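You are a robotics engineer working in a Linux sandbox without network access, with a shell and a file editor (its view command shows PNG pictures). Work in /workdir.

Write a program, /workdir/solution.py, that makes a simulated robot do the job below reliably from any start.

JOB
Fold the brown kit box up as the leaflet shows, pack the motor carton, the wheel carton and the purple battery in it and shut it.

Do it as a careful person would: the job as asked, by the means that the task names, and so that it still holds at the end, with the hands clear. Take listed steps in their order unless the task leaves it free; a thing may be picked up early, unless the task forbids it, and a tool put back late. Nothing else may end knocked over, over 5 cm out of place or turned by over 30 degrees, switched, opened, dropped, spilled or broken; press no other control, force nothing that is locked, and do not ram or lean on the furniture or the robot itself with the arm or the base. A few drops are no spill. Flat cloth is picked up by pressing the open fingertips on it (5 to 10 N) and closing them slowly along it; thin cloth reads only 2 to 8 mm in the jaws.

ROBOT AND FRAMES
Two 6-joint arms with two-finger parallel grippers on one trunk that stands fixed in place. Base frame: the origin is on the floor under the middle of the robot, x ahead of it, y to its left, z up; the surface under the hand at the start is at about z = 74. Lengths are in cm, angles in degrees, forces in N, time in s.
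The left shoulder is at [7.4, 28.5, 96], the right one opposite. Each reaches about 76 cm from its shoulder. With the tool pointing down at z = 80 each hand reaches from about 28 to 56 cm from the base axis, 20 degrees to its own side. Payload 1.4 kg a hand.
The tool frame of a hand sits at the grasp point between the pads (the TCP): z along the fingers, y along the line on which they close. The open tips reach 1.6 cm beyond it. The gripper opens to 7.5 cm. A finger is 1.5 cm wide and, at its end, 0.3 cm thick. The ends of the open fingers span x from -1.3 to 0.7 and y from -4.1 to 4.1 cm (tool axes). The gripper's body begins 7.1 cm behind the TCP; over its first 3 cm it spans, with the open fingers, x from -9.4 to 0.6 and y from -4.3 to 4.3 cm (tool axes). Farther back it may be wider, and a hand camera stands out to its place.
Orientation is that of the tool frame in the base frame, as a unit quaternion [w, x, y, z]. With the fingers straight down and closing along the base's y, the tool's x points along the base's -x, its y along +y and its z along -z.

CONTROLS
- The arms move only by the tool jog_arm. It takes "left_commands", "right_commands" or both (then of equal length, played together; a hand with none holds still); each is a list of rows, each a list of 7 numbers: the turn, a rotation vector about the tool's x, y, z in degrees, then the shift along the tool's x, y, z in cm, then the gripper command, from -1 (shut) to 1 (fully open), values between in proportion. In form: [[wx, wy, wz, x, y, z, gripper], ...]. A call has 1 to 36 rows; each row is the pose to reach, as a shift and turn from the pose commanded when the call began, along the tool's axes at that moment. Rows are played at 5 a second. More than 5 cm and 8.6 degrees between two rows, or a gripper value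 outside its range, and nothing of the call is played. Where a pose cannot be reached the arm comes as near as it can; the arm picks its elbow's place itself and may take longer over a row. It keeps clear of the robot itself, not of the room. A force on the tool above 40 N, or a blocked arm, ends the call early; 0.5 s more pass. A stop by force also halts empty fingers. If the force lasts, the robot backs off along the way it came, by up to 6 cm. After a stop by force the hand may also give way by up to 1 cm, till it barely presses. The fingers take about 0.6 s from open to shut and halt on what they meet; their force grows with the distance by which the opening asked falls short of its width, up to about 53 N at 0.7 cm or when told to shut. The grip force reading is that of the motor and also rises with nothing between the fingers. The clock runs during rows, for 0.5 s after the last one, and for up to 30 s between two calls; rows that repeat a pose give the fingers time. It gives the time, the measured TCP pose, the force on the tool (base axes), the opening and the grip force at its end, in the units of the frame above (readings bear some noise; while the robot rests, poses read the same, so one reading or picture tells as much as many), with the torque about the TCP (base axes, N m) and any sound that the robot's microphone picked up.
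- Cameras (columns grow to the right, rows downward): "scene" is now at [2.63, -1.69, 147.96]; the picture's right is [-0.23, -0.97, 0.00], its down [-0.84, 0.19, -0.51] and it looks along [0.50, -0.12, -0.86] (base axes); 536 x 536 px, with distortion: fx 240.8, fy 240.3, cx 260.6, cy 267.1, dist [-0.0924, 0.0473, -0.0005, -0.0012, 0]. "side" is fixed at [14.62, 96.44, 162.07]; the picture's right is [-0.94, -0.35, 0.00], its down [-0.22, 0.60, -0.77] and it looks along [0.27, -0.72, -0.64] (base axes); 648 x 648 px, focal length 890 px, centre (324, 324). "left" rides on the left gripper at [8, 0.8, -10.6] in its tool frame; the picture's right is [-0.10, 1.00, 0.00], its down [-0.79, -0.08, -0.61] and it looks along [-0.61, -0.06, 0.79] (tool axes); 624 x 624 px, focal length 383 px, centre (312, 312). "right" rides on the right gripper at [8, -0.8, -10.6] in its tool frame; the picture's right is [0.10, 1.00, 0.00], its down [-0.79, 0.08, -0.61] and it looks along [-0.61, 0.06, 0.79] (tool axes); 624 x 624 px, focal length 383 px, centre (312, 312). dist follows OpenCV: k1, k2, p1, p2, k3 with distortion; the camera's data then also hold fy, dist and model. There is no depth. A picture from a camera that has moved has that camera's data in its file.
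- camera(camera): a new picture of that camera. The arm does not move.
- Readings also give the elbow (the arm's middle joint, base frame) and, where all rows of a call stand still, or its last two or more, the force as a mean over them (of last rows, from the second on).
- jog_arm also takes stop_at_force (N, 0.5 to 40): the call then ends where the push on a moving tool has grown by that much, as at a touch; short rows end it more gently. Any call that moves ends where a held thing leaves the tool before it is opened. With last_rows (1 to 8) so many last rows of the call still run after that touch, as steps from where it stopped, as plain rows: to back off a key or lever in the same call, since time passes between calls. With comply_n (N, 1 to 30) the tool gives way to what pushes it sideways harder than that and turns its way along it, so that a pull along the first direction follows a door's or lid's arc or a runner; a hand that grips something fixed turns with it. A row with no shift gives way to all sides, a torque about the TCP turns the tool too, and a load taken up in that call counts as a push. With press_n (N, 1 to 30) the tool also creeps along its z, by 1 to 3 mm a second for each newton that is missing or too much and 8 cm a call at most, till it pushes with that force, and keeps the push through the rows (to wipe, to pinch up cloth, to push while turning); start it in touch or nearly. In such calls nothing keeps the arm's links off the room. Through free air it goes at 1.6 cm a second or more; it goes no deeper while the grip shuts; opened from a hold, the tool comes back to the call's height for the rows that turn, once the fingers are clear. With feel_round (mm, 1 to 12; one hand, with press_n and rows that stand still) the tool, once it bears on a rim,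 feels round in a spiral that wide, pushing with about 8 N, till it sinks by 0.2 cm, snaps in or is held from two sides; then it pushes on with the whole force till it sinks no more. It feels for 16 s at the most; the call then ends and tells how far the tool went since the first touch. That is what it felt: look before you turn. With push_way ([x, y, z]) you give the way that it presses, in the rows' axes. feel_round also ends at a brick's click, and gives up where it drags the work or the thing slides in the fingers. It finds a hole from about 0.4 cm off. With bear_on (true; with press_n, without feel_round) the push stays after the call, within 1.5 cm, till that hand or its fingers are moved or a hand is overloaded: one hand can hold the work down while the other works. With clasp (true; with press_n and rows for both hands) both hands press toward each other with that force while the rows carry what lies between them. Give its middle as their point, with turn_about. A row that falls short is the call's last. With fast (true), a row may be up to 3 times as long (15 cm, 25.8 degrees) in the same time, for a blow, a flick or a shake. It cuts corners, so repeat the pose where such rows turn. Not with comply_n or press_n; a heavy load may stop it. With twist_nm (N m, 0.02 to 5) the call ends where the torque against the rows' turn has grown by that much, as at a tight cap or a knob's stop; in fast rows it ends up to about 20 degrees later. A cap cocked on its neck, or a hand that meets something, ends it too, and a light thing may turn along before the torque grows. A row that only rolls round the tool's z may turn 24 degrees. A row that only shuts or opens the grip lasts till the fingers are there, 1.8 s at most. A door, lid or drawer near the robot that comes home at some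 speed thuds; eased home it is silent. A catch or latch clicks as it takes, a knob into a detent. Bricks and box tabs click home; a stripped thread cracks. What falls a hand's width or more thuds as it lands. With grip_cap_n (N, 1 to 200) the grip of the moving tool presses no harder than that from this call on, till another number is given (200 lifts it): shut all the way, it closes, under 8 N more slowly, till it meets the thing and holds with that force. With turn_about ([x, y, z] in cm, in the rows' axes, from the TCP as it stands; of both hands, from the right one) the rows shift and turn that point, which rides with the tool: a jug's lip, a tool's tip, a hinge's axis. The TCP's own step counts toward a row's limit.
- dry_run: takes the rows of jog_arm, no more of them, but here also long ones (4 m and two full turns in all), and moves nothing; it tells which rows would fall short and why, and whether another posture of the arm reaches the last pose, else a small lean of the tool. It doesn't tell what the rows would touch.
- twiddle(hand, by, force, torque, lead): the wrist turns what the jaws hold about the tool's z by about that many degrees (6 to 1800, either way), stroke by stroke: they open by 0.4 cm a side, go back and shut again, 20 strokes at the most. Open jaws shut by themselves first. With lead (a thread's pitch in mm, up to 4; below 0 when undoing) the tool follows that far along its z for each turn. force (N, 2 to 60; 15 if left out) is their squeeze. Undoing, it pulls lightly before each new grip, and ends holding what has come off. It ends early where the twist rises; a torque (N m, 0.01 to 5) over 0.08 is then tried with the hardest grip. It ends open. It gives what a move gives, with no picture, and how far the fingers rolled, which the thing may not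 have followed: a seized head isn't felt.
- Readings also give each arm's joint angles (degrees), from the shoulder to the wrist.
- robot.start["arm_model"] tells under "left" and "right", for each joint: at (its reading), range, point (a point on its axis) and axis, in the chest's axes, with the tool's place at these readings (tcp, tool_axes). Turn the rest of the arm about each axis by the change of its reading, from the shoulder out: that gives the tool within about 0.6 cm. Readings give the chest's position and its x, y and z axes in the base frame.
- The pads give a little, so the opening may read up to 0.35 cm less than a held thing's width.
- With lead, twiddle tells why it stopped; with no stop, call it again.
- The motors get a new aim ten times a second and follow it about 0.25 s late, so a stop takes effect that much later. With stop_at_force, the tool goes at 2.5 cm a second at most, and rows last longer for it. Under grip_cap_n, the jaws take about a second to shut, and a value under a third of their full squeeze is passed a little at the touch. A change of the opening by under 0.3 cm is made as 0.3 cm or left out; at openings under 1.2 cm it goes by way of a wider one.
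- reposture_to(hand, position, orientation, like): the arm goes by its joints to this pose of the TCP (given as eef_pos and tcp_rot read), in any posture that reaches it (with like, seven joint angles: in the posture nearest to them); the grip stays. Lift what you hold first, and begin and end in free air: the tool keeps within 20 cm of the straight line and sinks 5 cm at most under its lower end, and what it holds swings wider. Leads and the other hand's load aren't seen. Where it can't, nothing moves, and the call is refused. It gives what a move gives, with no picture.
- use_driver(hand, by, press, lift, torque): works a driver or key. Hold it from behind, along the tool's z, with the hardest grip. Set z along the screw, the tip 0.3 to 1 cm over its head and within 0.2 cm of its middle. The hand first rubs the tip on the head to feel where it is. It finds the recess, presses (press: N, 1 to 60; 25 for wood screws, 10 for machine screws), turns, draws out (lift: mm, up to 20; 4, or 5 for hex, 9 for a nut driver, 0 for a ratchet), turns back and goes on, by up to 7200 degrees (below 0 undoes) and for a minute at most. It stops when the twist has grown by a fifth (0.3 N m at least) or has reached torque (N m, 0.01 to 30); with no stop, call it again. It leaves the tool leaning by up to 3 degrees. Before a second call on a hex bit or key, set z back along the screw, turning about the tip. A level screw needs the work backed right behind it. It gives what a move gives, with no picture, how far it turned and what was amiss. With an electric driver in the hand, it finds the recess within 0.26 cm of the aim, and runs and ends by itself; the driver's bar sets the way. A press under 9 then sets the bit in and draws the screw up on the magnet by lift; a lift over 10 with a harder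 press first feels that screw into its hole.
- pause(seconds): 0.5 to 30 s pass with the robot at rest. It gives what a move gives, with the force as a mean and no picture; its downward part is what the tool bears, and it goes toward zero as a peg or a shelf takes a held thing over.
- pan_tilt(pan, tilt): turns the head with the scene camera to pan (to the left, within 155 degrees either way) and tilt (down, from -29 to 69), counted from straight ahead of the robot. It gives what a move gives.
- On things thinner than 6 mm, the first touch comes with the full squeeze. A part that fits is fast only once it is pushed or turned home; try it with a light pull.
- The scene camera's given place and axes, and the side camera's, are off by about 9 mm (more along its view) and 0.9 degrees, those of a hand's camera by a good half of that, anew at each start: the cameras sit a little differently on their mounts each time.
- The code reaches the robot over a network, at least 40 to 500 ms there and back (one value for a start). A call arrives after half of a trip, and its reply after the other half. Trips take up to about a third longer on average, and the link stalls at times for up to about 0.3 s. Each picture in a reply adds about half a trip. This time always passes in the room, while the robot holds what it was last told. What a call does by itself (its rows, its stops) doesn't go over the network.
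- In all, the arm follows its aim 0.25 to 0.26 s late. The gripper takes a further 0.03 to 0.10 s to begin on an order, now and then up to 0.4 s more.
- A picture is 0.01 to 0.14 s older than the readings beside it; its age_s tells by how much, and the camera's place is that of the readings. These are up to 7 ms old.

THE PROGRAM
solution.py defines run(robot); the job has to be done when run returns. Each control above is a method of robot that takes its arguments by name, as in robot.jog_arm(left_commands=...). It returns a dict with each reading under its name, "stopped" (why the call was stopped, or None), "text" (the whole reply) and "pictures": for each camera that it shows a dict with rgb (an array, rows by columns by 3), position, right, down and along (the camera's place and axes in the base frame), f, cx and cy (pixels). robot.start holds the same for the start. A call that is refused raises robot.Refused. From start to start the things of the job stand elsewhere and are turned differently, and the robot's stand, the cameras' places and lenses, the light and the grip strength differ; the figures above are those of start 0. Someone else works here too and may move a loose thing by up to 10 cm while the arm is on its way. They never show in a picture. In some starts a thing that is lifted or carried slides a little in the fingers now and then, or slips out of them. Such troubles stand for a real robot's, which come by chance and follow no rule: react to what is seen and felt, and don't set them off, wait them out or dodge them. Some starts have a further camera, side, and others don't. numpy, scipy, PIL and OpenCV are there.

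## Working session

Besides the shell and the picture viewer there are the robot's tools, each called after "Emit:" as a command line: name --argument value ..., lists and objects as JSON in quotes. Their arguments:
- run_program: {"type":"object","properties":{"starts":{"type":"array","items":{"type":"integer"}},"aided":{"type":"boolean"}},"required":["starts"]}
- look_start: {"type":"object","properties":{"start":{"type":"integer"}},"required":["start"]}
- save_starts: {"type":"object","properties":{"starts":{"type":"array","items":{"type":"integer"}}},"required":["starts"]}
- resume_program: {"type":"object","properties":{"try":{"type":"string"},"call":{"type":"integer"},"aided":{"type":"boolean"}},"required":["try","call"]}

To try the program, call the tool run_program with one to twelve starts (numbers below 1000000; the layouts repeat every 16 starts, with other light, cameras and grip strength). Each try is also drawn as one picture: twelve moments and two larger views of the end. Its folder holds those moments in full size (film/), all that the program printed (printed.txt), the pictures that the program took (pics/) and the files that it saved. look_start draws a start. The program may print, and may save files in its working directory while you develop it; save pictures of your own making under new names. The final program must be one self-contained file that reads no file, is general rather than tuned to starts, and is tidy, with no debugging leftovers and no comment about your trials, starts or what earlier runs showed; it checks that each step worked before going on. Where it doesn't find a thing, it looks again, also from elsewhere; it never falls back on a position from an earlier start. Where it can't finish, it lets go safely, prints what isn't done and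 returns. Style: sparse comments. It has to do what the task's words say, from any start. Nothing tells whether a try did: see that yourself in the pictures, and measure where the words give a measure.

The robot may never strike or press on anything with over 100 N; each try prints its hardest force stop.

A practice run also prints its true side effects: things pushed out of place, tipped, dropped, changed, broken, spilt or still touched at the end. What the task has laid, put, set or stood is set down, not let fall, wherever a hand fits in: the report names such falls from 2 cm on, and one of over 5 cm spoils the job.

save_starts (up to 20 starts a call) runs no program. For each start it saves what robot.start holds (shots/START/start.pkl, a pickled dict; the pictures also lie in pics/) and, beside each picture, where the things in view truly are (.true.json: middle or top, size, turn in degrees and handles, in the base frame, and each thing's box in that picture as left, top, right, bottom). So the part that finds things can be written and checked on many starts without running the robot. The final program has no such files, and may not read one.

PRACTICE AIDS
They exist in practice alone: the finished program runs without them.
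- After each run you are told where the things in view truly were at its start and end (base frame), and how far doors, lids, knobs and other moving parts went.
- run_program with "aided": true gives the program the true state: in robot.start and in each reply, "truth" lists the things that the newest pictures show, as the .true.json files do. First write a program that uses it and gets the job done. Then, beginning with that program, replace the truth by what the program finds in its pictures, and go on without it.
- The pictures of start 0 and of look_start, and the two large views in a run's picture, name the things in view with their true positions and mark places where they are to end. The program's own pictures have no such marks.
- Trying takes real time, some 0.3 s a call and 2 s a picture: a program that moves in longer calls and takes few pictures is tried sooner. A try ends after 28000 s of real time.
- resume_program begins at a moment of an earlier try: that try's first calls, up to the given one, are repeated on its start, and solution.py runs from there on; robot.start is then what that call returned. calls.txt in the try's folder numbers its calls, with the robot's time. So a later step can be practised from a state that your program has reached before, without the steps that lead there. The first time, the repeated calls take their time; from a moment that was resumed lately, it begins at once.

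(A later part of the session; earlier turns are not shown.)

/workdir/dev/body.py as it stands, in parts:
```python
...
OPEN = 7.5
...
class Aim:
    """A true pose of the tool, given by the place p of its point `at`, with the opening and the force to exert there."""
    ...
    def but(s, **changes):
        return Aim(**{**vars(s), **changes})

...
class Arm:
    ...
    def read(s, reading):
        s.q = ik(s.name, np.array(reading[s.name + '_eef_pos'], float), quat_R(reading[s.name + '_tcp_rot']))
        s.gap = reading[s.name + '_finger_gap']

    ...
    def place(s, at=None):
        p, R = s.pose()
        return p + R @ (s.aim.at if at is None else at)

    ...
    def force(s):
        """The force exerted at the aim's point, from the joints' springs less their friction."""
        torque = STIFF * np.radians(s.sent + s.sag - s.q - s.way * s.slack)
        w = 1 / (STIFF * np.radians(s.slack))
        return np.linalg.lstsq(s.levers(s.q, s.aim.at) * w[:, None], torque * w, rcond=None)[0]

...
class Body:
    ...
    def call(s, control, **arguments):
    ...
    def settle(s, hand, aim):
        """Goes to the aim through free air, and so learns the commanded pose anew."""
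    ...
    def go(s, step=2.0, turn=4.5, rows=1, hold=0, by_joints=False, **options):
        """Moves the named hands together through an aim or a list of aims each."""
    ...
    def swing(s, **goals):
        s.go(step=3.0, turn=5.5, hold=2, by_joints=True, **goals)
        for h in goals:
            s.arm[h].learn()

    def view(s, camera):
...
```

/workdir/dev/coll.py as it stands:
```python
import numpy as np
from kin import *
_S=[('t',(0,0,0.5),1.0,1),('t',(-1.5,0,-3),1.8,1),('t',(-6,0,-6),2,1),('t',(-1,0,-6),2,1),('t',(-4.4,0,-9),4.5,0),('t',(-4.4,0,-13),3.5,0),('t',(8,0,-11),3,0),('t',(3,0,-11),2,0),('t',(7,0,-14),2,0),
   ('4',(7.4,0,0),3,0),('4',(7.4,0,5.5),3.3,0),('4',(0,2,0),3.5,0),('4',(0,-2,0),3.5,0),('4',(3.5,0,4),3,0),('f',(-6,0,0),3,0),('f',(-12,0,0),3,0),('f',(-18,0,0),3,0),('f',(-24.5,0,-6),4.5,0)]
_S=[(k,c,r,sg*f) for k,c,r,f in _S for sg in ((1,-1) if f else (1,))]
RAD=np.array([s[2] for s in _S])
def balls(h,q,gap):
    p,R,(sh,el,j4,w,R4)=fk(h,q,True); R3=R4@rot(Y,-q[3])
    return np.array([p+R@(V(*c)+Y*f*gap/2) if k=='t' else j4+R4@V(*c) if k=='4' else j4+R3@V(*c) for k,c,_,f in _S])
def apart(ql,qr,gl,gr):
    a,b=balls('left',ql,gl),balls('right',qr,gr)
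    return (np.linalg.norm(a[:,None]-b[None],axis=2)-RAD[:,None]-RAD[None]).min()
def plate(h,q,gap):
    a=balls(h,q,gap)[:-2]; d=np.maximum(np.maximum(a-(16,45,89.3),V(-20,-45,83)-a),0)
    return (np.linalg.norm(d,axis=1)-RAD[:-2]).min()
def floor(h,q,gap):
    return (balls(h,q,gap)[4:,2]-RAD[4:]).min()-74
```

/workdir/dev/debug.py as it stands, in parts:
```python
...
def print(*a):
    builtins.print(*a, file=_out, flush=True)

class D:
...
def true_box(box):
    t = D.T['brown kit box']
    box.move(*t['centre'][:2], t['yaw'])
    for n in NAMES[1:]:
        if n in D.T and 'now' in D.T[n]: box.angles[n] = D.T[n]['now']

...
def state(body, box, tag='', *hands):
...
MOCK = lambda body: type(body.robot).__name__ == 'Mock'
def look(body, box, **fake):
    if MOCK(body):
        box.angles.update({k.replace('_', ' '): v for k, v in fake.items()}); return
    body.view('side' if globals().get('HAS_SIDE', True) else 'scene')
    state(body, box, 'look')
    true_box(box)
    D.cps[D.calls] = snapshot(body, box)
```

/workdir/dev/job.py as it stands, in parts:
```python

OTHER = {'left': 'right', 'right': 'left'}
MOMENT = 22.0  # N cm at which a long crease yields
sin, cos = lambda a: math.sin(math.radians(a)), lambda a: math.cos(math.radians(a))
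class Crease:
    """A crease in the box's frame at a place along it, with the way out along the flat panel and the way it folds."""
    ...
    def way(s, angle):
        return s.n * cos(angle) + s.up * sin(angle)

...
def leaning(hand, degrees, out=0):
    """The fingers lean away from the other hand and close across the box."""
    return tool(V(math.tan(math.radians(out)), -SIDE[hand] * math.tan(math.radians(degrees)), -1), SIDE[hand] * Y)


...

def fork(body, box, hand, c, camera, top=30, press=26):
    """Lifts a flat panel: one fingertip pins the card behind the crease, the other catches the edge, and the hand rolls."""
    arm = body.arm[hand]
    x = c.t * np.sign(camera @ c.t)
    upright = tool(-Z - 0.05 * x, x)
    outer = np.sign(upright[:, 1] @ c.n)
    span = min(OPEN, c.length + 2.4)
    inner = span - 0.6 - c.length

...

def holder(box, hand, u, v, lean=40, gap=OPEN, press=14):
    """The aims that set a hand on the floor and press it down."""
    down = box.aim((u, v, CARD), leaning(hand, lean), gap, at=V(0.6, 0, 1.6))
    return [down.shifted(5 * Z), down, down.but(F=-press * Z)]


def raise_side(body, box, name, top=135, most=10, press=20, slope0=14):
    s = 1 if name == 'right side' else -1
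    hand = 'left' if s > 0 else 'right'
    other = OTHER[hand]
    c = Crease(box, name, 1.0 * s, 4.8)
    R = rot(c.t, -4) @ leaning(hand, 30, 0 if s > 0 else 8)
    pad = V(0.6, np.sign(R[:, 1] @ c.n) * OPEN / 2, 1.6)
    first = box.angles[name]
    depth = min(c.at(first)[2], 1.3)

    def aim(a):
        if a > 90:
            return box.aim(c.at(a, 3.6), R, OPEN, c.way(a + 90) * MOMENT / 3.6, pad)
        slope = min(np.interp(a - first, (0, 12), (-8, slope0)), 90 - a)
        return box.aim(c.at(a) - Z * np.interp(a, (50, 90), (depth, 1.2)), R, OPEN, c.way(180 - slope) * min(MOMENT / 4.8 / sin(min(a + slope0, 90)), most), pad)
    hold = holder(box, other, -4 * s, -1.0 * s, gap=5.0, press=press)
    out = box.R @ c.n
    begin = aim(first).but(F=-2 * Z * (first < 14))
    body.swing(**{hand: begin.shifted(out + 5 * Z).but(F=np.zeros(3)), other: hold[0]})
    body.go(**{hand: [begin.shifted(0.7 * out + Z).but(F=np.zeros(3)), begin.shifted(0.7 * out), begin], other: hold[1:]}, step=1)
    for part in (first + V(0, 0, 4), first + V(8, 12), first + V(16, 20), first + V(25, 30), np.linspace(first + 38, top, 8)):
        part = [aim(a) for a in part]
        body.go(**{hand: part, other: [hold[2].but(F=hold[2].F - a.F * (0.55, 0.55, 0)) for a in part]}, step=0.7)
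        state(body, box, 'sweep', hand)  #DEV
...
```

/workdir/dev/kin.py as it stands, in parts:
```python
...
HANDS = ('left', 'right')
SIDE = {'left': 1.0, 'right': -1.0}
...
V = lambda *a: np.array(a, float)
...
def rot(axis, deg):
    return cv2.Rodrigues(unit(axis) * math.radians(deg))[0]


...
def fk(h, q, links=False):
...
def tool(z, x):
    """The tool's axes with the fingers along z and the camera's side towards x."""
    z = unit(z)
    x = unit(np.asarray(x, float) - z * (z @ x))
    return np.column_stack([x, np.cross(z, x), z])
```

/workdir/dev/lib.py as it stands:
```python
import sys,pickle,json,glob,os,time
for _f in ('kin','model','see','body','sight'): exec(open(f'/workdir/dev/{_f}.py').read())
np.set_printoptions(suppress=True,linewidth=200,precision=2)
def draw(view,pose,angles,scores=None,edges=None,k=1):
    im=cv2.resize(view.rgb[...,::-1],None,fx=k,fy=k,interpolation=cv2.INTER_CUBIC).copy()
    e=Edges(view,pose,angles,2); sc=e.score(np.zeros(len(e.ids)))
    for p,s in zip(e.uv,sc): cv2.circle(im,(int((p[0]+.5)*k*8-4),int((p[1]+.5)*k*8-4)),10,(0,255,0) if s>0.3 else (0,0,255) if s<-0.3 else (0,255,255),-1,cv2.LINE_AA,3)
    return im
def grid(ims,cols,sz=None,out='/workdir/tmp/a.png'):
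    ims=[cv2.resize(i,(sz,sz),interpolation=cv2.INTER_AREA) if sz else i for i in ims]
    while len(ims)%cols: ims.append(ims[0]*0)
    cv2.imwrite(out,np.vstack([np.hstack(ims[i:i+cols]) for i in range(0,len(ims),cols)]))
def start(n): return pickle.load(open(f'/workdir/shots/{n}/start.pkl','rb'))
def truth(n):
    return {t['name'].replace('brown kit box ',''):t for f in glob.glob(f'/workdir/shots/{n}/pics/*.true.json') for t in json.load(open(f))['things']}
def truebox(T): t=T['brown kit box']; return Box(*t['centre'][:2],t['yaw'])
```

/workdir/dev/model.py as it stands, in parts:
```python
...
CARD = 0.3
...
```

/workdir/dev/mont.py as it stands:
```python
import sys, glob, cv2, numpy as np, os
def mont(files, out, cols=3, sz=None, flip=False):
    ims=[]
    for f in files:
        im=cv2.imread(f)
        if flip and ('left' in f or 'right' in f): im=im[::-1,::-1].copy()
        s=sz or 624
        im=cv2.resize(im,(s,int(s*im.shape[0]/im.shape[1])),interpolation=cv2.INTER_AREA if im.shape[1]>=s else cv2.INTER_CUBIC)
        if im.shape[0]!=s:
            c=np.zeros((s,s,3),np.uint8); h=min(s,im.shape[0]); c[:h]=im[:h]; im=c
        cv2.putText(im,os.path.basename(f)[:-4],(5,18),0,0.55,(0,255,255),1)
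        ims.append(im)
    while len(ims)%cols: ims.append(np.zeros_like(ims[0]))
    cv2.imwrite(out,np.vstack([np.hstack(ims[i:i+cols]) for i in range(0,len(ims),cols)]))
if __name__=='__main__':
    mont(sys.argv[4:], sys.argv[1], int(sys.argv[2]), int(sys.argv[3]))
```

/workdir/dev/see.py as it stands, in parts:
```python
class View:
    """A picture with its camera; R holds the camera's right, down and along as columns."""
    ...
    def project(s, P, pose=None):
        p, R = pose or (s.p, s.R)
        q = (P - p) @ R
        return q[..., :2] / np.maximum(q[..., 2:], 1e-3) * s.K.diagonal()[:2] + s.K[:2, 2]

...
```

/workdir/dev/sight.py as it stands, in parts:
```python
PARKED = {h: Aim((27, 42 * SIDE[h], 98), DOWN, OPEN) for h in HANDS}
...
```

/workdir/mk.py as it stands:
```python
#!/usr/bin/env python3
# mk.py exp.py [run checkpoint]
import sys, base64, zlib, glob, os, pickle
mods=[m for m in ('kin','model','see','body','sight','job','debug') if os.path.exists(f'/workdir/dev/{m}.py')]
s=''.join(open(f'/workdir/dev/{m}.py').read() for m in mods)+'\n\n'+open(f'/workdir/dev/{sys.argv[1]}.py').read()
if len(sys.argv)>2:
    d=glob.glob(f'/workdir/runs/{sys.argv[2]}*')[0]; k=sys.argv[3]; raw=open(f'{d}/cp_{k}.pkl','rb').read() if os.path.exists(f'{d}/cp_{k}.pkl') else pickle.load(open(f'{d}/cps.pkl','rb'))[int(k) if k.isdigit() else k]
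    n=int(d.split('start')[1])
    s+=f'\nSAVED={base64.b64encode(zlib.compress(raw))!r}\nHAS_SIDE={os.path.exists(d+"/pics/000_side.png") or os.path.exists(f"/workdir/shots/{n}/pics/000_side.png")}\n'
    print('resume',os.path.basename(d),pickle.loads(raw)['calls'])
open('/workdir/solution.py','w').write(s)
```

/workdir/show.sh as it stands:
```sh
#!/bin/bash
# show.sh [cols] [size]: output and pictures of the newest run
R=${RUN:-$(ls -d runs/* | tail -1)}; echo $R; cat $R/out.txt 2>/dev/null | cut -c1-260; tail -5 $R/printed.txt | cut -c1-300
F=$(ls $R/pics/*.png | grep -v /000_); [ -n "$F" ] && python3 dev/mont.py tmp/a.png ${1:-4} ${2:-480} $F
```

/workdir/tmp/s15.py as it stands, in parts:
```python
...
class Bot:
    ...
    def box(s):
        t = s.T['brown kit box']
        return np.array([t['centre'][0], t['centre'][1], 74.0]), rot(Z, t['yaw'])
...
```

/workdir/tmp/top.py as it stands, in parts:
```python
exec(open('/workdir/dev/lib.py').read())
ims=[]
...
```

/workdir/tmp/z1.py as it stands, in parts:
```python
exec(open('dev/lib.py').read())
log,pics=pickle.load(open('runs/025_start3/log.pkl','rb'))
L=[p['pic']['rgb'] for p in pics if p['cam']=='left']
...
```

```bash
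cd /workdir; ./show.sh 3 520
```

```text
runs/050_start11
   !! 37 left hand out of reach, approached as far as the arm can: row 3 (row 3: the arm would meet the other arm; short by 0.6 cm and 1.0 degrees)
FAILED a move fell short ['exp:902', 'raise_side:778', 'go:498']
[37 109s] at failure: box 0.0 0.0 0.1 y0 t0 |  | l 9.5,0.7,0.5 e 0.0,0.0,0.0 F -0,-0,-0 g 7.5/0 | r -4.8,-0.9,0.1 e 0.0,0.0,0.0 F 0,0,-0 g 5.0/0
```

```bash
cd /workdir; python3 - <<'E'
s=open('dev/job.py').read()
i=s.index('def raise_side')
t=s[i:].replace('OPEN','gap').replace("    other = OTHER[hand]\n","    other, gap = OTHER[hand], 5.0\n").replace("leaning(hand, 30,","leaning(hand, 36,").replace("-4 * s, -1.0 * s, gap=5.0","-5.5 * s, -1.0 * s, gap=4.0")
open('dev/job.py','w').write(s[:i]+t)
E
./mk.py e33 049 34; python3 dev/mock.py 11
```

```text
resume 049_start11 34
mock ok 40
  near raise_side:778 arms/sent/plate/table/joint [ 2.6  1.1  4.9  2.2 47.3]
```

Emit:
resume_program --try "049_start11" --call 34 --aided true

```text
start 11: the program ran to its end; ended at 132 s after 15 calls; force stops 0; side effects: kit box is still touched; kit box left side is still touched; picture: runs/051_start11/film.png
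truly, at the start (base frame, cm): brown kit box middle [38.7, 5.2, 74.1], turned 9.0 degrees; motor carton middle [48.6, -21.8, 75.9], turned -85.0 degrees; brown kit box inside top [38.7, 5.4, 74.3], turned 9.0 degrees; wheel carton middle [41.2, -22.2, 75.6], turned -85.0 degrees; purple battery middle [33.7, -22.6, 75.2], turned -90.0 degrees; blue parts tray middle [41.2, -22.2, 74.6], turned -87.0 degrees; brown kit box inner wall middle [41.3, -11.1, 74.1], turned to 0.0 degrees (shut 90.0, open 0.0); brown kit box left side middle [27.3, 3.4, 74.1], turned to 0.0 degrees (shut 90.0, open 0.0); brown kit box left front ear middle [29.0, -7.7, 74.1], turned to -0.0 degrees (shut 90.0, open 0.0); brown kit box wall top middle [40.9, -8.4, 74.1], turned to -0.0 degrees (shut 90.0, open 0.0); brown kit box front wall middle [40.4, -5.7, 74.1], turned to -0.0 degrees (shut 90.0, open 0.0); brown kit box left back ear middle [25.6, 14.3, 74.1], turned to 0.0 degrees (shut 90.0, open 0.0); brown kit box back wall middle [37.0, 16.2, 74.1], turned to -0.0 degrees (shut 90.0, open 0.0); brown kit box right front ear middle [51.9, -4.1, 74.1], turned to -0.0 degrees (shut 90.0, open 0.0); brown kit box left lid wing middle [24.9, 25.3, 74.1], turned to 0.0 degrees (shut 90.0, open 0.0); brown kit box right side middle [50.1, 7.0, 74.1], turned to 0.0 degrees (shut 90.0, open 0.0)
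truly, at the end (base frame, cm): brown kit box middle [39.1, 10.2, 74.1], turned 3.0 degrees; brown kit box inside top [39.1, 10.4, 74.3], turned 3.0 degrees; brown kit box left side middle [27.6, 9.6, 74.3], turned to 2.7 degrees (shut 90.0, open 0.0); brown kit box right side middle [50.7, 10.8, 74.2], turned to 0.1 degrees (shut 90.0, open 0.0); brown kit box left front ear middle [28.2, -1.6, 74.3], turned to 0.0 degrees (shut 90.0, open 0.0); brown kit box back wall middle [38.6, 21.3, 74.2], turned to 0.1 degrees (shut 90.0, open 0.0); brown kit box right back ear middle [50.1, 21.8, 74.2], turned to 0.1 degrees (shut 90.0, open 0.0); brown kit box left back ear middle [27.0, 20.7, 74.3], turned to 0.1 degrees (shut 90.0, open 0.0); brown kit box front wall middle [39.7, -0.8, 74.2], turned to 0.0 degrees (shut 90.0, open 0.0); brown kit box right front ear middle [51.2, -0.4, 74.2], turned to 0.1 degrees (shut 90.0, open 0.0); brown kit box wall top middle [39.8, -3.6, 74.2], turned to 0.0 degrees (shut 90.0, open 0.0); brown kit box inner wall middle [40.0, -6.3, 74.2], turned to 0.0 degrees (shut 90.0, open 0.0); brown kit box lid middle [38.0, 31.8, 74.2], turned to -0.1 degrees (shut 90.0, open 0.0); brown kit box right lid wing middle [48.6, 32.7, 74.2], turned to 0.4 degrees (shut 90.0, open 0.0); brown kit box left lid wing middle [27.5, 31.6, 74.2], turned to 0.3 degrees (shut 90.0, open 0.0); box leaflet middle [69.7, 18.1, 87.3], turned -85.0 degrees
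truly, parts that move: brown kit box inner wall turns from 90 (shut) to 0 (open) degrees: 0 at the start, 0 to 0 on the way, 0 at the end; brown kit box left side turns from 90 (shut) to 0 (open) degrees: 0 at the start, 0 to 2.8 on the way, 2.7 at the end; brown kit box left front ear turns from 90 (shut) to 0 (open) degrees: -0 at the start, -0 to -0 on the way, 0 at the end; brown kit box wall top turns from 90 (shut) to 0 (open) degrees: -0 at the start, -0 to -0 on the way, 0 at the end; brown kit box front wall turns from 90 (shut) to 0 (open) degrees: -0 at the start, -0 to -0 on the way, 0 at the end; brown kit box left back ear turns from 90 (shut) to 0 (open) degrees: 0 at the start, 0 to 0.1 on the way, 0.1 at the end; brown kit box back wall turns from 90 (shut) to 0 (open) degrees: -0 at the start, -0 to 0.1 on the way, 0.1 at the end; brown kit box right front ear turns from 90 (shut) to 0 (open) degrees: -0 at the start, -0 to 0.1 on the way, 0.1 at the end
```

```bash
cd /workdir; ./show.sh 3 520
```

```text
runs/051_start11
[37 109s] sweep: box 0.0 0.0 0.1 y0 t0 |  | l 13.0,1.1,-0.1 e -0.9,0.1,-0.5 F -9,-0,-0 g 5.1/4
[38 110s] sweep: box 0.0 0.0 0.1 y0 t0 | RS 4 | l 13.1,1.2,0.3 e -0.8,0.2,-0.7 F -9,-0,2 g 5.1/4
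[39 111s] sweep: box 0.0 0.0 0.1 y0 t0 | RS 10 | l 13.1,1.2,0.8 e -0.6,0.2,-0.9 F -8,-0,2 g 5.1/4
[40 112s] sweep: box 0.0 0.0 0.1 y0 t0 |  | l 8.0,1.1,1.0 e -5.3,0.1,-1.4 F 0,0,2 g 5.0/0
[41 116s] sweep: box 0.0 0.0 0.1 y0 t0 |  | l 3.7,2.0,1.5 e -3.0,1.0,-1.3 F -2,-2,-7 g 5.0/0
[42 120s] held: box 0.0 0.0 0.1 y0 t0 |  | l 3.8,2.1,1.4 e -2.9,1.1,-1.4 F -2,-2,-6 g 5.0/0
[44 124s] look: box 0.0 0.1 0.1 y0 t0 | 
[47 131s] sweep: box 0.0 0.0 0.1 y0 t0 |  | r -13.4,-1.6,0.3 e 0.5,-0.6,-0.0 F 10,4,-7 g 5.1/4
   !! 48 stopped in row 2 (right hand): the arm was blocked (hand on something outside); the commanded pose is now the measured one
FAILED stopped in row 2 (right hand): the arm was blocked (hand on something outside); the commanded pose is now the measured one ['exp:904', 'raise_side:778', 'go:498']
[48 132s] at failure: box -0.0 -0.1 0.1 y0 t0 | LS 3 | l 5.1,0.7,0.5 e 0.0,0.0,0.0 F -0,-0,-1 g 4.0/0 | r -11.5,-0.9,1.3 e 0.0,0.0,0.0 F -0,0,-0 g 5.0/1
```

```bash
cd /workdir; python3 - <<'E'
s=open('dev/job.py').read()
i,j=s.index('def fork'),s.index('def holder')
s=s[:i]+'''def fork(body, box, hand, c, camera, stages=((8, 24, 15), (16, 23, 20), (24, 20, 20), (32, 17, 20), (40, 15, 20))):
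    """Lifts a flat panel: one fingertip pins the card behind the crease, the other catches the edge, and the hand rolls."""
    arm = body.arm[hand]
    x = c.t * np.sign(camera @ c.t)
    upright = tool(-Z - 0.05 * x, x)
    outer = np.sign(upright[:, 1] @ c.n)
    span = min(OPEN, c.length + 2.4)
    inner = span - 0.6 - c.length

    def aim(roll, span, gap, down=0, share=0, inward=0, up=0):
        p = c.o - c.n * inner + c.way(roll) * share * span + Z * (CARD / 2 + up)
        return box.aim(p, rot(c.t, roll) @ upright, gap, -Z * down - c.n * inward, V(0.3, outer * span * (share - 0.5), 1.6))
    body.swing(**{hand: aim(-4, span, span, up=3)})
    body.go(**{hand: [aim(-4, span, span, up=1), aim(-4, span, span), aim(-4, span, span, 18, 0.3)]}, step=0.7, hold=1, grip_cap_n=9)
    body.go(**{hand: aim(-4, span - 0.6, 0, 19, 0.25)}, hold=3, grip_cap_n=9)
    span = max(arm.gap + 0.3, c.length)
    inner = span - c.length
    body.go(**{hand: aim(-4, span, 0, 24, inward=2)}, hold=1, grip_cap_n=9)
    log = []  #DEV
    for roll, press, cap in stages:
        span = inner * cos(roll) + math.sqrt(c.length ** 2 - (inner * sin(roll)) ** 2)
        body.go(**{hand: aim(roll, span, 0, press, inward=2)}, rows=4, grip_cap_n=cap)
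        log.append(f"{D.T[c.name]['now'] + (D.T['inner wall']['now'] if c.name == 'wall top' else 0):.0f}/{arm.gap:.1f}/{D.last[hand + '_gripper_force']:.0f}")  #DEV
        if arm.gap < c.length - 1.2 and not MOCK(body):
            break
        span = max(arm.gap + 0.35, c.length)
        inner = max(span * cos(roll) - math.sqrt(max(c.length ** 2 - (span * sin(roll)) ** 2, 0)), 0)
    print('   fork', c.name, *log)  #DEV
    body.call('pause', seconds=2)
    body.go(**{hand: [aim(roll, span + 1, span + 1, 5, up=0.3), aim(roll, OPEN, OPEN, up=1), aim(roll / 2, OPEN, OPEN, up=4.5)]}, hold=1, grip_cap_n=200)


'''+s[j:]
open('dev/job.py','w').write(s)
E
cat > dev/e34.py <<'E'
def exp(body, box):
    true_box(box)
    for hand, name, at, L, cam in (('left', 'right side', 2, 4.8, Y), ('left', 'left side', 2, 4.8, Y), ('left', 'lid flap', 0, 3.95, -X), ('left', 'right lid wing', 23, 3.95, Y), ('left', 'left lid wing', 23, 3.95, Y),
                                         ('right', 'wall top', 0, 5.15, -X)):
        if hand == 'right': body.swing(left=PARKED['left'])
        try:
            fork(body, box, hand, Crease(box, name, at, L), cam)
        except Trouble as e:
            print(name, e)
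            if not MOCK(body): body.settle(hand, Aim(body.arm[hand].place() + 5 * Z, body.arm[hand].aim.R))
        state(body, box, name); true_box(box)
    look(body, box)
E
./mk.py e34 049 34; python3 dev/mock.py 11
```

```text
resume 049_start11 34
mock ok 125
```

Emit:
resume_program --try "049_start11" --call 34 --aided true

```text
start 11: the program ran to its end; ended at 224 s after 57 calls; force stops 0; side effects: none; picture: runs/052_start11/film.png
truly, at the start (base frame, cm): brown kit box middle [38.7, 5.2, 74.1], turned 9.0 degrees; motor carton middle [48.6, -21.8, 75.9], turned -85.0 degrees; brown kit box inside top [38.7, 5.4, 74.3], turned 9.0 degrees; wheel carton middle [41.2, -22.2, 75.6], turned -85.0 degrees; purple battery middle [33.7, -22.6, 75.2], turned -90.0 degrees; blue parts tray middle [41.2, -22.2, 74.6], turned -87.0 degrees; brown kit box inner wall middle [41.3, -11.1, 74.1], turned to 0.0 degrees (shut 90.0, open 0.0); brown kit box left side middle [27.3, 3.4, 74.1], turned to 0.0 degrees (shut 90.0, open 0.0); brown kit box left front ear middle [29.0, -7.7, 74.1], turned to -0.0 degrees (shut 90.0, open 0.0); brown kit box wall top middle [40.9, -8.4, 74.1], turned to -0.0 degrees (shut 90.0, open 0.0); brown kit box front wall middle [40.4, -5.7, 74.1], turned to -0.0 degrees (shut 90.0, open 0.0); brown kit box left back ear middle [25.6, 14.3, 74.1], turned to 0.0 degrees (shut 90.0, open 0.0); brown kit box back wall middle [37.0, 16.2, 74.1], turned to -0.0 degrees (shut 90.0, open 0.0); brown kit box right front ear middle [51.9, -4.1, 74.1], turned to -0.0 degrees (shut 90.0, open 0.0); brown kit box left lid wing middle [24.9, 25.3, 74.1], turned to 0.0 degrees (shut 90.0, open 0.0); brown kit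 box right side middle [50.1, 7.0, 74.1], turned to 0.0 degrees (shut 90.0, open 0.0)
truly, at the end (base frame, cm): brown kit box middle [38.7, 10.8, 74.2], turned 2.0 degrees; motor carton middle [48.6, -21.8, 75.9], turned -85.0 degrees; brown kit box inside top [38.7, 11.0, 74.3], turned 2.0 degrees; wheel carton middle [41.2, -22.2, 75.6], turned -85.0 degrees; purple battery middle [33.7, -22.6, 75.2], turned -90.0 degrees; brown kit box inner wall middle [39.2, -5.7, 74.2], turned to 0.1 degrees (shut 90.0, open 0.0); brown kit box wall top middle [39.2, -3.0, 74.2], turned to -0.0 degrees (shut 90.0, open 0.0); brown kit box front wall middle [39.1, -0.3, 74.2], turned to -0.1 degrees (shut 90.0, open 0.0); brown kit box right front ear middle [50.6, -0.1, 74.2], turned to 0.1 degrees (shut 90.0, open 0.0); brown kit box left front ear middle [27.7, -0.8, 75.0], turned to 0.1 degrees (shut 90.0, open 0.0); blue parts tray middle [41.2, -22.2, 74.6], turned -87.0 degrees; brown kit box right side middle [50.3, 11.1, 74.2], turned to 0.3 degrees (shut 90.0, open 0.0); brown kit box left side middle [27.3, 10.5, 75.0], turned to 19.3 degrees (shut 90.0, open 0.0); brown kit box lid flap middle [37.8, 42.4, 74.8], turned to 20.3 degrees (shut 90.0, open 0.0); brown kit box left lid wing middle [27.6, 32.4, 74.4], turned to 6.3 degrees (shut 90.0, open 0.0); brown kit box back wall middle [38.4, 21.9, 74.2], turned to 0.0 degrees (shut 90.0, open 0.0)
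truly, parts that move: brown kit box inner wall turns from 90 (shut) to 0 (open) degrees: 0 at the start, 0 to 0.4 on the way, 0.1 at the end; brown kit box left side turns from 90 (shut) to 0 (open) degrees: 0 at the start, 0 to 42.6 on the way, 19.3 at the end; brown kit box left front ear turns from 90 (shut) to 0 (open) degrees: -0 at the start, -0 to 0.1 on the way, 0.1 at the end; brown kit box wall top turns from 90 (shut) to 0 (open) degrees: -0 at the start, -0.3 to -0 on the way, -0 at the end; brown kit box front wall turns from 90 (shut) to 0 (open) degrees: -0 at the start, -0.1 to 0.3 on the way, -0.1 at the end; brown kit box left back ear turns from 90 (shut) to 0 (open) degrees: 0 at the start, 0 to 0.1 on the way, 0 at the end; brown kit box back wall turns from 90 (shut) to 0 (open) degrees: -0 at the start, -0.1 to 0.2 on the way, 0 at the end; brown kit box right front ear turns from 90 (shut) to 0 (open) degrees: -0 at the start, -0 to 0.2 on the way, 0.1 at the end
```

```bash
cd /workdir; ./show.sh 3 520
```

```text
runs/052_start11
   fork right side 13/5.2/13 0/2.7/0
[42 119s] right side: box -0.4 0.0 0.1 y-1 t0 | 
   fork left side 14/6.0/16 24/5.7/9 28/4.4/7 34/4.3/16 42/4.3/16
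[53 141s] left side: box 0.1 -0.0 0.1 y1 t0 | LS 19
   fork lid flap 17/5.8/10 28/5.3/8 33/4.1/7 36/3.6/16 44/3.6/16
[64 165s] lid flap: box -0.1 -0.3 0.2 y-1 t0 | FLAP 20 LS 19
   !! 72 stopped in row 4 (left hand): the arm was blocked (hand on something outside); the commanded pose is now the measured one
right lid wing stopped in row 4 (left hand): the arm was blocked (hand on something outside); the commanded pose is now the measured one
[73 184s] right lid wing: box 0.1 -0.0 0.2 y0 t0 | RLW 13 FLAP 20 LS 19
   fork left lid wing 17/5.4/12 24/4.1/8 6/1.4/0
[82 202s] left lid wing: box 0.1 -0.1 0.2 y0 t0 | LLW 6 FLAP 20 RLW 13 LS 19
   fork wall top 0/1.4/0
[90 224s] wall top: box -0.2 1.0 0.2 y0 t0 | LS 19 FLAP 20 LLW 6
[91 224s] look: box 0.0 0.0 0.2 y0 t0 | LS 19 FLAP 20 LLW 6
```

```bash
cd /workdir; python3 - <<'E'
s=open('dev/job.py').read()
s=s.replace("stages=((8, 24, 15), (16, 23, 20), (24, 20, 20), (32, 17, 20), (40, 15, 20))","stages=((4, 23, 12, 7), (10, 23, 12, 7), (16, 22, 12, 7), (22, 20, 13, 6), (28, 17, 16, 4), (36, 15, 18, 3))")
s=s.replace("for roll, press, cap in stages:","for roll, press, cap, inward in stages:").replace("aim(roll, span, 0, press, inward=2)}, rows=4","aim(roll, span, 0, press, inward=inward)}, rows=3").replace("aim(-4, span, 0, 24, inward=2)}, hold=1, grip_cap_n=9","aim(-4, span, 0, 23, inward=6)}, hold=1, grip_cap_n=12")
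open('dev/job.py','w').write(s)
E
./mk.py e34 049 34; python3 dev/mock.py 11
```

```text
resume 049_start11 34
mock ok 127
```

Emit:
resume_program --try "049_start11" --call 34 --aided true

```text
start 11: the program ran to its end; ended at 244 s after 71 calls; force stops 0; side effects: none; picture: runs/053_start11/film.png
truly, at the start (base frame, cm): brown kit box middle [38.7, 5.2, 74.1], turned 9.0 degrees; motor carton middle [48.6, -21.8, 75.9], turned -85.0 degrees; brown kit box inside top [38.7, 5.4, 74.3], turned 9.0 degrees; wheel carton middle [41.2, -22.2, 75.6], turned -85.0 degrees; purple battery middle [33.7, -22.6, 75.2], turned -90.0 degrees; blue parts tray middle [41.2, -22.2, 74.6], turned -87.0 degrees; brown kit box inner wall middle [41.3, -11.1, 74.1], turned to 0.0 degrees (shut 90.0, open 0.0); brown kit box left side middle [27.3, 3.4, 74.1], turned to 0.0 degrees (shut 90.0, open 0.0); brown kit box left front ear middle [29.0, -7.7, 74.1], turned to -0.0 degrees (shut 90.0, open 0.0); brown kit box wall top middle [40.9, -8.4, 74.1], turned to -0.0 degrees (shut 90.0, open 0.0); brown kit box front wall middle [40.4, -5.7, 74.1], turned to -0.0 degrees (shut 90.0, open 0.0); brown kit box left back ear middle [25.6, 14.3, 74.1], turned to 0.0 degrees (shut 90.0, open 0.0); brown kit box back wall middle [37.0, 16.2, 74.1], turned to -0.0 degrees (shut 90.0, open 0.0); brown kit box right front ear middle [51.9, -4.1, 74.1], turned to -0.0 degrees (shut 90.0, open 0.0); brown kit box left lid wing middle [24.9, 25.3, 74.1], turned to 0.0 degrees (shut 90.0, open 0.0); brown kit box right side middle [50.1, 7.0, 74.1], turned to 0.0 degrees (shut 90.0, open 0.0)
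truly, at the end (base frame, cm): brown kit box middle [37.2, 10.0, 74.2], turned 3.0 degrees; motor carton middle [48.6, -21.8, 75.9], turned -85.0 degrees; brown kit box inside top [37.2, 10.2, 74.3], turned 3.0 degrees; wheel carton middle [41.2, -22.2, 75.6], turned -85.0 degrees; purple battery middle [33.7, -22.6, 75.2], turned -90.0 degrees; brown kit box inner wall middle [37.9, -6.4, 74.6], turned to 11.1 degrees (shut 90.0, open 0.0); brown kit box wall top middle [37.8, -3.8, 74.2], turned to 0.6 degrees (shut 90.0, open 0.0); brown kit box front wall middle [37.7, -1.1, 74.2], turned to -0.6 degrees (shut 90.0, open 0.0); brown kit box right front ear middle [49.2, -0.7, 74.2], turned to 0.3 degrees (shut 90.0, open 0.0); brown kit box left front ear middle [26.2, -1.8, 74.7], turned to -0.0 degrees (shut 90.0, open 0.0); blue parts tray middle [41.2, -22.2, 74.6], turned -87.0 degrees; brown kit box right side middle [48.7, 10.5, 74.2], turned to 0.5 degrees (shut 90.0, open 0.0); brown kit box left side middle [25.7, 9.5, 74.6], turned to 11.3 degrees (shut 90.0, open 0.0); brown kit box lid flap middle [35.7, 41.7, 74.6], turned to 11.8 degrees (shut 90.0, open 0.0); brown kit box left lid wing middle [25.6, 31.4, 74.6], turned to 14.6 degrees (shut 90.0, open 0.0); brown kit box lid middle [36.2, 31.6, 74.1], turned to 0.0 degrees (shut 90.0, open 0.0)
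truly, parts that move: brown kit box inner wall turns from 90 (shut) to 0 (open) degrees: 0 at the start, -0.1 to 29.6 on the way, 11.1 at the end; brown kit box left side turns from 90 (shut) to 0 (open) degrees: 0 at the start, 0 to 31.6 on the way, 11.3 at the end; brown kit box left front ear turns from 90 (shut) to 0 (open) degrees: -0 at the start, -0 to -0 on the way, -0 at the end; brown kit box wall top turns from 90 (shut) to 0 (open) degrees: -0 at the start, -0 to 14 on the way, 0.6 at the end; brown kit box front wall turns from 90 (shut) to 0 (open) degrees: -0 at the start, -0.6 to 0.4 on the way, -0.6 at the end; brown kit box left back ear turns from 90 (shut) to 0 (open) degrees: 0 at the start, 0 to 0.1 on the way, 0.1 at the end; brown kit box back wall turns from 90 (shut) to 0 (open) degrees: -0 at the start, -0.1 to 0.2 on the way, -0 at the end; brown kit box right front ear turns from 90 (shut) to 0 (open) degrees: -0 at the start, -0 to 0.3 on the way, 0.3 at the end
```

```bash
cd /workdir; ./show.sh 3 520
```

```text
runs/053_start11
   fork right side 8/5.4/10 14/5.4/8 0/3.2/0
[43 119s] right side: box -1.2 0.1 0.1 y-1 t0 | 
   fork left side 9/6.0/14 16/6.0/12 24/5.9/9 32/5.8/8 11/4.4/0 11/2.1/0
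[55 142s] left side: box -0.0 -0.1 0.1 y1 t0 | LS 11
   fork lid flap 10/5.9/14 16/5.8/11 25/5.7/12 34/5.5/8 31/3.8/5 12/1.5/0
[67 168s] lid flap: box 0.1 -0.9 0.2 y-1 t0 | FLAP 12 LS 11
   fork right lid wing 8/4.2/8 12/4.2/15 18/4.2/13 25/4.1/11 29/3.7/15 36/3.7/15
[79 192s] right lid wing: box -1.1 0.0 0.2 y0 t0 | RLW 15 FLAP 12 LS 11
   fork left lid wing 11/5.4/10 19/5.4/15 27/5.3/11 36/5.1/8 21/4.0/0 15/1.2/0
[91 215s] left lid wing: box 0.1 -0.1 0.2 y0 t0 | LLW 15 FLAP 12 RLW 15 LS 11
   fork wall top 8/6.4/8 16/6.4/13 24/6.3/10 28/4.8/8 32/4.8/13 37/4.2/15
[104 244s] wall top: box 0.2 0.9 0.2 y1 t0 | IW 11 WT 1 FW -1 LS 11 FLAP 12 LLW 15
[105 244s] look: box 0.0 0.0 0.2 y0 t0 | IW 11 WT 1 FW -1 LS 11 FLAP 12 LLW 15
```

```bash
cd /workdir; python3 - <<'E'
s=open('dev/job.py').read()
i,j=s.index('def fork'),s.index('def holder')
s=s[:i]+'''def fork(body, box, hand, c, camera, hold, stages=((4, 15, 10, 10), (10, 15, 10, 10), (16, 14, 10, 10), (22, 13, 10, 10), (28, 12, 10, 9), (36, 12, 10, 8)), lean=0.05):
    """Lifts a flat panel: one fingertip pins the card behind the crease, the other catches the edge, and the hand rolls."""
    arm, other = body.arm[hand], OTHER[hand]
    x = c.t * np.sign(camera @ c.t)
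    upright = tool(-Z - lean * x, x)
    outer = np.sign(upright[:, 1] @ c.n)
    span = min(OPEN, c.length + 2.4)
    inner = span - 0.6 - c.length

    def aim(roll, span, gap, down=0, share=0, inward=0, up=0):
        p = c.o - c.n * inner + c.way(roll) * share * span + Z * (CARD / 2 + up)
        return box.aim(p, rot(c.t, roll) @ upright, gap, -Z * down - c.n * inward, V(min(0.6, 6 * lean), outer * span * (share - 0.5), 1.6))

    def push(a, cap, **options):
        body.go(**{hand: a, other: hold[2].but(F=hold[2].F - a.F * (0.4, 0.4, 0))}, grip_cap_n=cap, **options)
    body.swing(**{hand: aim(-4, span, span, up=3), other: hold[0]})
    body.go(**{hand: [aim(-4, span, span, up=1), aim(-4, span, span), aim(-4, span, span, 14, 0.3)], other: hold}, step=0.7, hold=1, grip_cap_n=8)
    push(aim(-4, span - 0.6, 0, 15, 0.25, 2), 8, hold=3)
    span = max(arm.gap + 0.3, c.length)
    inner = span - c.length
    push(aim(-4, span, 0, 15, 0.1, 10), 10, hold=1)
    log = [f'{span:.1f}']  #DEV
    for roll, press, cap, inward in stages:
        span = inner * cos(roll) + math.sqrt(c.length ** 2 - (inner * sin(roll)) ** 2)
        push(aim(roll, span, 0, press, inward=inward), cap, rows=3)
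        log.append(f"{D.T[c.name]['now'] + (D.T['inner wall']['now'] if c.name == 'wall top' else 0):.0f}/{arm.gap:.1f}/{D.last[hand + '_gripper_force']:.0f}/{(arm.force() @ box.R @ -c.n):.0f},{-arm.force()[2]:.0f}")  #DEV
        if arm.gap < c.length - 1.2 and not MOCK(body):
            break
        span = max(arm.gap + 0.35, c.length)
        inner = max(span * cos(roll) - math.sqrt(max(c.length ** 2 - (span * sin(roll)) ** 2, 0)), 0)
    print('   fork', c.name, *log)  #DEV
    body.call('pause', seconds=2)
    body.go(**{hand: [aim(roll, span, 0, 8), aim(roll, span + 1, span + 1, 3, up=0.3), aim(roll, OPEN, OPEN, up=1), aim(roll / 2, OPEN, OPEN, up=4.5)], other: [hold[2], hold[2], hold[1], hold[0]]}, hold=1, grip_cap_n=200)


'''+s[j:]
open('dev/job.py','w').write(s)
E
cat > dev/e34.py <<'E'
def exp(body, box):
    true_box(box)
    for hand, name, at, L, cam in (('left', 'right side', 2, 4.8, Y), ('right', 'left side', -2, 4.8, -Y)):
        s = SIDE[hand]
        try:
            fork(body, box, hand, Crease(box, name, at, L), cam, holder(box, OTHER[hand], -6 * s, -2 * s, gap=4, press=18), lean=0.05 if s > 0 else 0.5)
        except Trouble as e:
            print(name, e)
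            if not MOCK(body):
                for h in HANDS: body.settle(h, Aim(body.arm[h].place() + 5 * Z, body.arm[h].aim.R))
        state(body, box, name); true_box(box)
    look(body, box)
E
./mk.py e34 049 34; python3 dev/mock.py 11; cat tmp/out.txt
```

```text
resume 049_start11 34
mock ok 48
  near push:731 arms/sent/plate/table/joint [-0.6 -0.1  5.5  2.2 24.8]
  near fork:749 arms/sent/plate/table/joint [-0.6 -1.1  6.2  2.2 32.2]
   fork right side 4.8 0/0.0/0/10,15 0/0.0/0/10,15 0/0.0/0/10,14 0/0.0/0/10,13 0/0.0/0/9,12 0/0.0/0/8,12
[46 25s] right side: box 0.0 0.0 0.2 y0 t0 | 
   fork left side 4.8 0/0.0/0/10,15 0/0.0/0/10,15 0/0.0/0/10,14 0/0.0/0/10,13 0/0.0/0/9,12 0/0.0/0/8,12
[58 48s] left side: box 0.0 0.0 0.2 y0 t0 | 
```

```bash
cd /workdir; sed -i 's/lean=0.05 if s > 0 else 0.5/lean=0.5/' dev/e34.py; ./mk.py e34 049 34; python3 dev/mock.py 11
```

```text
resume 049_start11 34
mock ok 47
  near push:731 arms/sent/plate/table/joint [ 0.7 -0.1  5.5  2.2 32.2]
  near fork:749 arms/sent/plate/table/joint [ 0.7  0.2  6.2  2.2 32.2]
```

Emit:
resume_program --try "049_start11" --call 34 --aided true

```text
start 11: the program ran to its end; ended at 136 s after 17 calls; force stops 0; side effects: none; picture: runs/054_start11/film.png
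truly, at the start (base frame, cm): brown kit box middle [38.7, 5.2, 74.1], turned 9.0 degrees; motor carton middle [48.6, -21.8, 75.9], turned -85.0 degrees; brown kit box inside top [38.7, 5.4, 74.3], turned 9.0 degrees; wheel carton middle [41.2, -22.2, 75.6], turned -85.0 degrees; purple battery middle [33.7, -22.6, 75.2], turned -90.0 degrees; blue parts tray middle [41.2, -22.2, 74.6], turned -87.0 degrees; brown kit box inner wall middle [41.3, -11.1, 74.1], turned to 0.0 degrees (shut 90.0, open 0.0); brown kit box left side middle [27.3, 3.4, 74.1], turned to 0.0 degrees (shut 90.0, open 0.0); brown kit box left front ear middle [29.0, -7.7, 74.1], turned to -0.0 degrees (shut 90.0, open 0.0); brown kit box wall top middle [40.9, -8.4, 74.1], turned to -0.0 degrees (shut 90.0, open 0.0); brown kit box front wall middle [40.4, -5.7, 74.1], turned to -0.0 degrees (shut 90.0, open 0.0); brown kit box left back ear middle [25.6, 14.3, 74.1], turned to 0.0 degrees (shut 90.0, open 0.0); brown kit box back wall middle [37.0, 16.2, 74.1], turned to -0.0 degrees (shut 90.0, open 0.0); brown kit box right front ear middle [51.9, -4.1, 74.1], turned to -0.0 degrees (shut 90.0, open 0.0); brown kit box left lid wing middle [24.9, 25.3, 74.1], turned to 0.0 degrees (shut 90.0, open 0.0); brown kit box right side middle [50.1, 7.0, 74.1], turned to 0.0 degrees (shut 90.0, open 0.0)
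truly, at the end (base frame, cm): brown kit box middle [39.0, 10.3, 74.1], turned 3.0 degrees; brown kit box inside top [39.0, 10.5, 74.3], turned 3.0 degrees; purple battery middle [33.7, -22.6, 75.2], turned -90.0 degrees; brown kit box left side middle [27.5, 9.7, 74.4], turned to 5.6 degrees (shut 90.0, open 0.0); brown kit box right side middle [50.6, 10.9, 74.2], turned to 1.1 degrees (shut 90.0, open 0.0); brown kit box left front ear middle [28.1, -1.6, 74.4], turned to 0.0 degrees (shut 90.0, open 0.0); brown kit box right back ear middle [49.9, 21.9, 74.2], turned to 0.0 degrees (shut 90.0, open 0.0); brown kit box back wall middle [38.4, 21.4, 74.2], turned to 0.1 degrees (shut 90.0, open 0.0); brown kit box left back ear middle [26.9, 20.7, 74.4], turned to 0.1 degrees (shut 90.0, open 0.0); brown kit box front wall middle [39.6, -0.8, 74.2], turned to 0.0 degrees (shut 90.0, open 0.0); brown kit box right front ear middle [51.2, -0.3, 74.2], turned to 0.1 degrees (shut 90.0, open 0.0); brown kit box wall top middle [39.8, -3.5, 74.2], turned to 0.0 degrees (shut 90.0, open 0.0); brown kit box inner wall middle [39.9, -6.2, 74.2], turned to 0.0 degrees (shut 90.0, open 0.0); brown kit box right lid wing middle [48.4, 32.8, 74.2], turned to 0.4 degrees (shut 90.0, open 0.0); brown kit box lid middle [37.8, 31.9, 74.2], turned to -0.1 degrees (shut 90.0, open 0.0); box leaflet middle [69.7, 18.1, 87.3], turned -85.0 degrees
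truly, parts that move: brown kit box inner wall turns from 90 (shut) to 0 (open) degrees: 0 at the start, 0 to 0 on the way, 0 at the end; brown kit box left side turns from 90 (shut) to 0 (open) degrees: 0 at the start, 0 to 21.9 on the way, 5.6 at the end; brown kit box left front ear turns from 90 (shut) to 0 (open) degrees: -0 at the start, -0 to -0 on the way, 0 at the end; brown kit box wall top turns from 90 (shut) to 0 (open) degrees: -0 at the start, -0 to -0 on the way, 0 at the end; brown kit box front wall turns from 90 (shut) to 0 (open) degrees: -0 at the start, -0 to -0 on the way, 0 at the end; brown kit box left back ear turns from 90 (shut) to 0 (open) degrees: 0 at the start, 0 to 0.1 on the way, 0.1 at the end; brown kit box back wall turns from 90 (shut) to 0 (open) degrees: -0 at the start, -0 to 0.1 on the way, 0.1 at the end; brown kit box right front ear turns from 90 (shut) to 0 (open) degrees: -0 at the start, -0 to 0.1 on the way, 0.1 at the end
```

```bash
cd /workdir; ./show.sh 3 520
```

```text
runs/054_start11
   !! 38 stopped in row 5 (left hand): the arm was blocked (hand on something outside); the commanded pose is now the measured one
right side stopped in row 5 (left hand): the arm was blocked (hand on something outside); the commanded pose is now the measured one
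[40 114s] right side: box -0.1 0.1 0.2 y0 t0 | RS 1
   fork left side 6.6 8/6.0/7/11,15 15/5.8/12/10,11 22/5.8/10/10,9 6/3.6/0/6,12
[50 136s] left side: box 0.0 0.0 0.1 y0 t0 | LS 6 RS 1
[51 136s] look: box 0.0 0.0 0.1 y0 t0 | LS 6 RS 1
```

```bash
cd /workdir; python3 - <<'E'
s=open('dev/job.py').read()
s=s.replace("        if arm.gap < c.length - 1.2 and not MOCK(body):\n            break\n        span = max(arm.gap + 0.35","        if SNAP: body.view(hand)  #DEV\n        if arm.gap < c.length - 1.2 and not MOCK(body):\n            break\n        span = max(arm.gap + 0.35")
s=s.replace("    span = max(arm.gap + 0.3, c.length)\n","    if SNAP: body.view(hand)  #DEV\n    span = max(arm.gap + 0.3, c.length)\n")
s=s.replace("aim(-4, span, 0, 15, 0.1, 10), 10, hold=1)","aim(-4, span, 0, stages[0][1], 0.1, stages[0][3] - 2), 10, hold=1)")
s=s.replace("OTHER = {","SNAP = False  #DEV\nOTHER = {")
open('dev/job.py','w').write(s)
E
cat > dev/e34.py <<'E'
SNAP = True
def exp(body, box):
    true_box(box)
    for hand, name, at, L, cam in (('left', 'right side', 2, 4.8, Y), ('right', 'left side', -2, 4.8, -Y)):
        s = SIDE[hand]
        try:
            fork(body, box, hand, Crease(box, name, at, L), cam, holder(box, OTHER[hand], -6 * s, -2 * s, gap=4, press=18), lean=0.05 if s > 0 else 0.5, stages=[(r, 15, 10, 8) for r in (0, 4, 8, 12, 16, 20, 24)])
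        except Trouble as e:
            print(name, e)
            if not MOCK(body):
                for h in HANDS: body.settle(h, Aim(body.arm[h].place() + 5 * Z, body.arm[h].aim.R))
        state(body, box, name); true_box(box)
E
./mk.py e34 049 34; python3 dev/mock.py 11
cat > tmp/crop.py <<'E'
exec(open('/workdir/dev/lib.py').read())
d=sorted(glob.glob('/workdir/runs/*'))[-1]
log,pics=pickle.load(open(d+'/log.pkl','rb'))
ims=[]
for p in pics:
    if p['cam'] not in HANDS: continue
    h=p['cam']; a=p['arms'][h]; v=View(p['pic']); P,R=fk(h,a['q'])
    s=1 if (R[0,1]>0)==(h=='left') else -1
    uv=v.project(P+R@V(0.5,s*a['gap']/2,1.5)).astype(int)
    im=v.rgb[uv[1]-35:uv[1]+35,uv[0]-45:uv[0]+45,::-1]
    im=cv2.resize(im,None,fx=4,fy=4,interpolation=cv2.INTER_CUBIC); im=(255*(im/255.)**0.6).astype(np.uint8)
    cv2.putText(im,str(p['call']),(5,20),0,0.7,(255,255,255),2); ims.append(im)
grid(ims,4)
E
```

```text
resume 049_start11 34
mock ok 50
  near push:732 arms/sent/plate/table/joint [ 0.5  1.3  5.5  2.2 24.8]
  near fork:752 arms/sent/plate/table/joint [ 0.5  1.3  5.6  2.2 44.3]
```

Emit:
resume_program --try "049_start11" --call 34 --aided true

```text
start 11: the program ran to its end; ended at 125 s after 23 calls; force stops 1, the hardest at 40 N; side effects: kit box is still touched; picture: runs/055_start11/film.png
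truly, at the start (base frame, cm): brown kit box middle [38.7, 5.2, 74.1], turned 9.0 degrees; motor carton middle [48.6, -21.8, 75.9], turned -85.0 degrees; brown kit box inside top [38.7, 5.4, 74.3], turned 9.0 degrees; wheel carton middle [41.2, -22.2, 75.6], turned -85.0 degrees; purple battery middle [33.7, -22.6, 75.2], turned -90.0 degrees; blue parts tray middle [41.2, -22.2, 74.6], turned -87.0 degrees; brown kit box inner wall middle [41.3, -11.1, 74.1], turned to 0.0 degrees (shut 90.0, open 0.0); brown kit box left side middle [27.3, 3.4, 74.1], turned to 0.0 degrees (shut 90.0, open 0.0); brown kit box left front ear middle [29.0, -7.7, 74.1], turned to -0.0 degrees (shut 90.0, open 0.0); brown kit box wall top middle [40.9, -8.4, 74.1], turned to -0.0 degrees (shut 90.0, open 0.0); brown kit box front wall middle [40.4, -5.7, 74.1], turned to -0.0 degrees (shut 90.0, open 0.0); brown kit box left back ear middle [25.6, 14.3, 74.1], turned to 0.0 degrees (shut 90.0, open 0.0); brown kit box back wall middle [37.0, 16.2, 74.1], turned to -0.0 degrees (shut 90.0, open 0.0); brown kit box right front ear middle [51.9, -4.1, 74.1], turned to -0.0 degrees (shut 90.0, open 0.0); brown kit box left lid wing middle [24.9, 25.3, 74.1], turned to 0.0 degrees (shut 90.0, open 0.0); brown kit box right side middle [50.1, 7.0, 74.1], turned to 0.0 degrees (shut 90.0, open 0.0)
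truly, at the end (base frame, cm): brown kit box middle [39.0, 10.3, 74.1], turned 3.0 degrees; brown kit box inside top [39.0, 10.4, 74.3], turned 3.0 degrees; purple battery middle [33.7, -22.6, 75.2], turned -90.0 degrees; brown kit box right side middle [50.6, 10.9, 74.5], turned to 7.4 degrees (shut 90.0, open 0.0); brown kit box left side middle [27.5, 9.7, 74.2], turned to 0.1 degrees (shut 90.0, open 0.0); brown kit box right back ear middle [50.0, 21.9, 74.5], turned to 0.1 degrees (shut 90.0, open 0.0); brown kit box left front ear middle [28.1, -1.6, 74.2], turned to 0.0 degrees (shut 90.0, open 0.0); brown kit box front wall middle [39.6, -0.8, 74.2], turned to 0.1 degrees (shut 90.0, open 0.0); brown kit box wall top middle [39.8, -3.5, 74.2], turned to 0.0 degrees (shut 90.0, open 0.0); brown kit box right front ear middle [51.1, -0.4, 74.5], turned to 0.1 degrees (shut 90.0, open 0.0); brown kit box back wall middle [38.5, 21.3, 74.2], turned to 0.1 degrees (shut 90.0, open 0.0); brown kit box left back ear middle [27.0, 20.7, 74.2], turned to 0.1 degrees (shut 90.0, open 0.0); brown kit box inner wall middle [39.9, -6.2, 74.2], turned to 0.0 degrees (shut 90.0, open 0.0); brown kit box right lid wing middle [48.5, 32.7, 74.2], turned to 0.4 degrees (shut 90.0, open 0.0); box leaflet middle [69.7, 18.1, 87.3], turned -85.0 degrees; brown kit box lid middle [37.9, 31.9, 74.2], turned to -0.1 degrees (shut 90.0, open 0.0)
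truly, parts that move: brown kit box inner wall turns from 90 (shut) to 0 (open) degrees: 0 at the start, 0 to 0 on the way, 0 at the end; brown kit box left side turns from 90 (shut) to 0 (open) degrees: 0 at the start, 0 to 0.1 on the way, 0.1 at the end; brown kit box left front ear turns from 90 (shut) to 0 (open) degrees: -0 at the start, -0 to -0 on the way, 0 at the end; brown kit box wall top turns from 90 (shut) to 0 (open) degrees: -0 at the start, -0 to -0 on the way, 0 at the end; brown kit box front wall turns from 90 (shut) to 0 (open) degrees: -0 at the start, -0 to 0.1 on the way, 0.1 at the end; brown kit box left back ear turns from 90 (shut) to 0 (open) degrees: 0 at the start, 0 to 0.1 on the way, 0.1 at the end; brown kit box back wall turns from 90 (shut) to 0 (open) degrees: -0 at the start, -0 to 0.1 on the way, 0.1 at the end; brown kit box right front ear turns from 90 (shut) to 0 (open) degrees: -0 at the start, -0 to 0.1 on the way, 0.1 at the end
```

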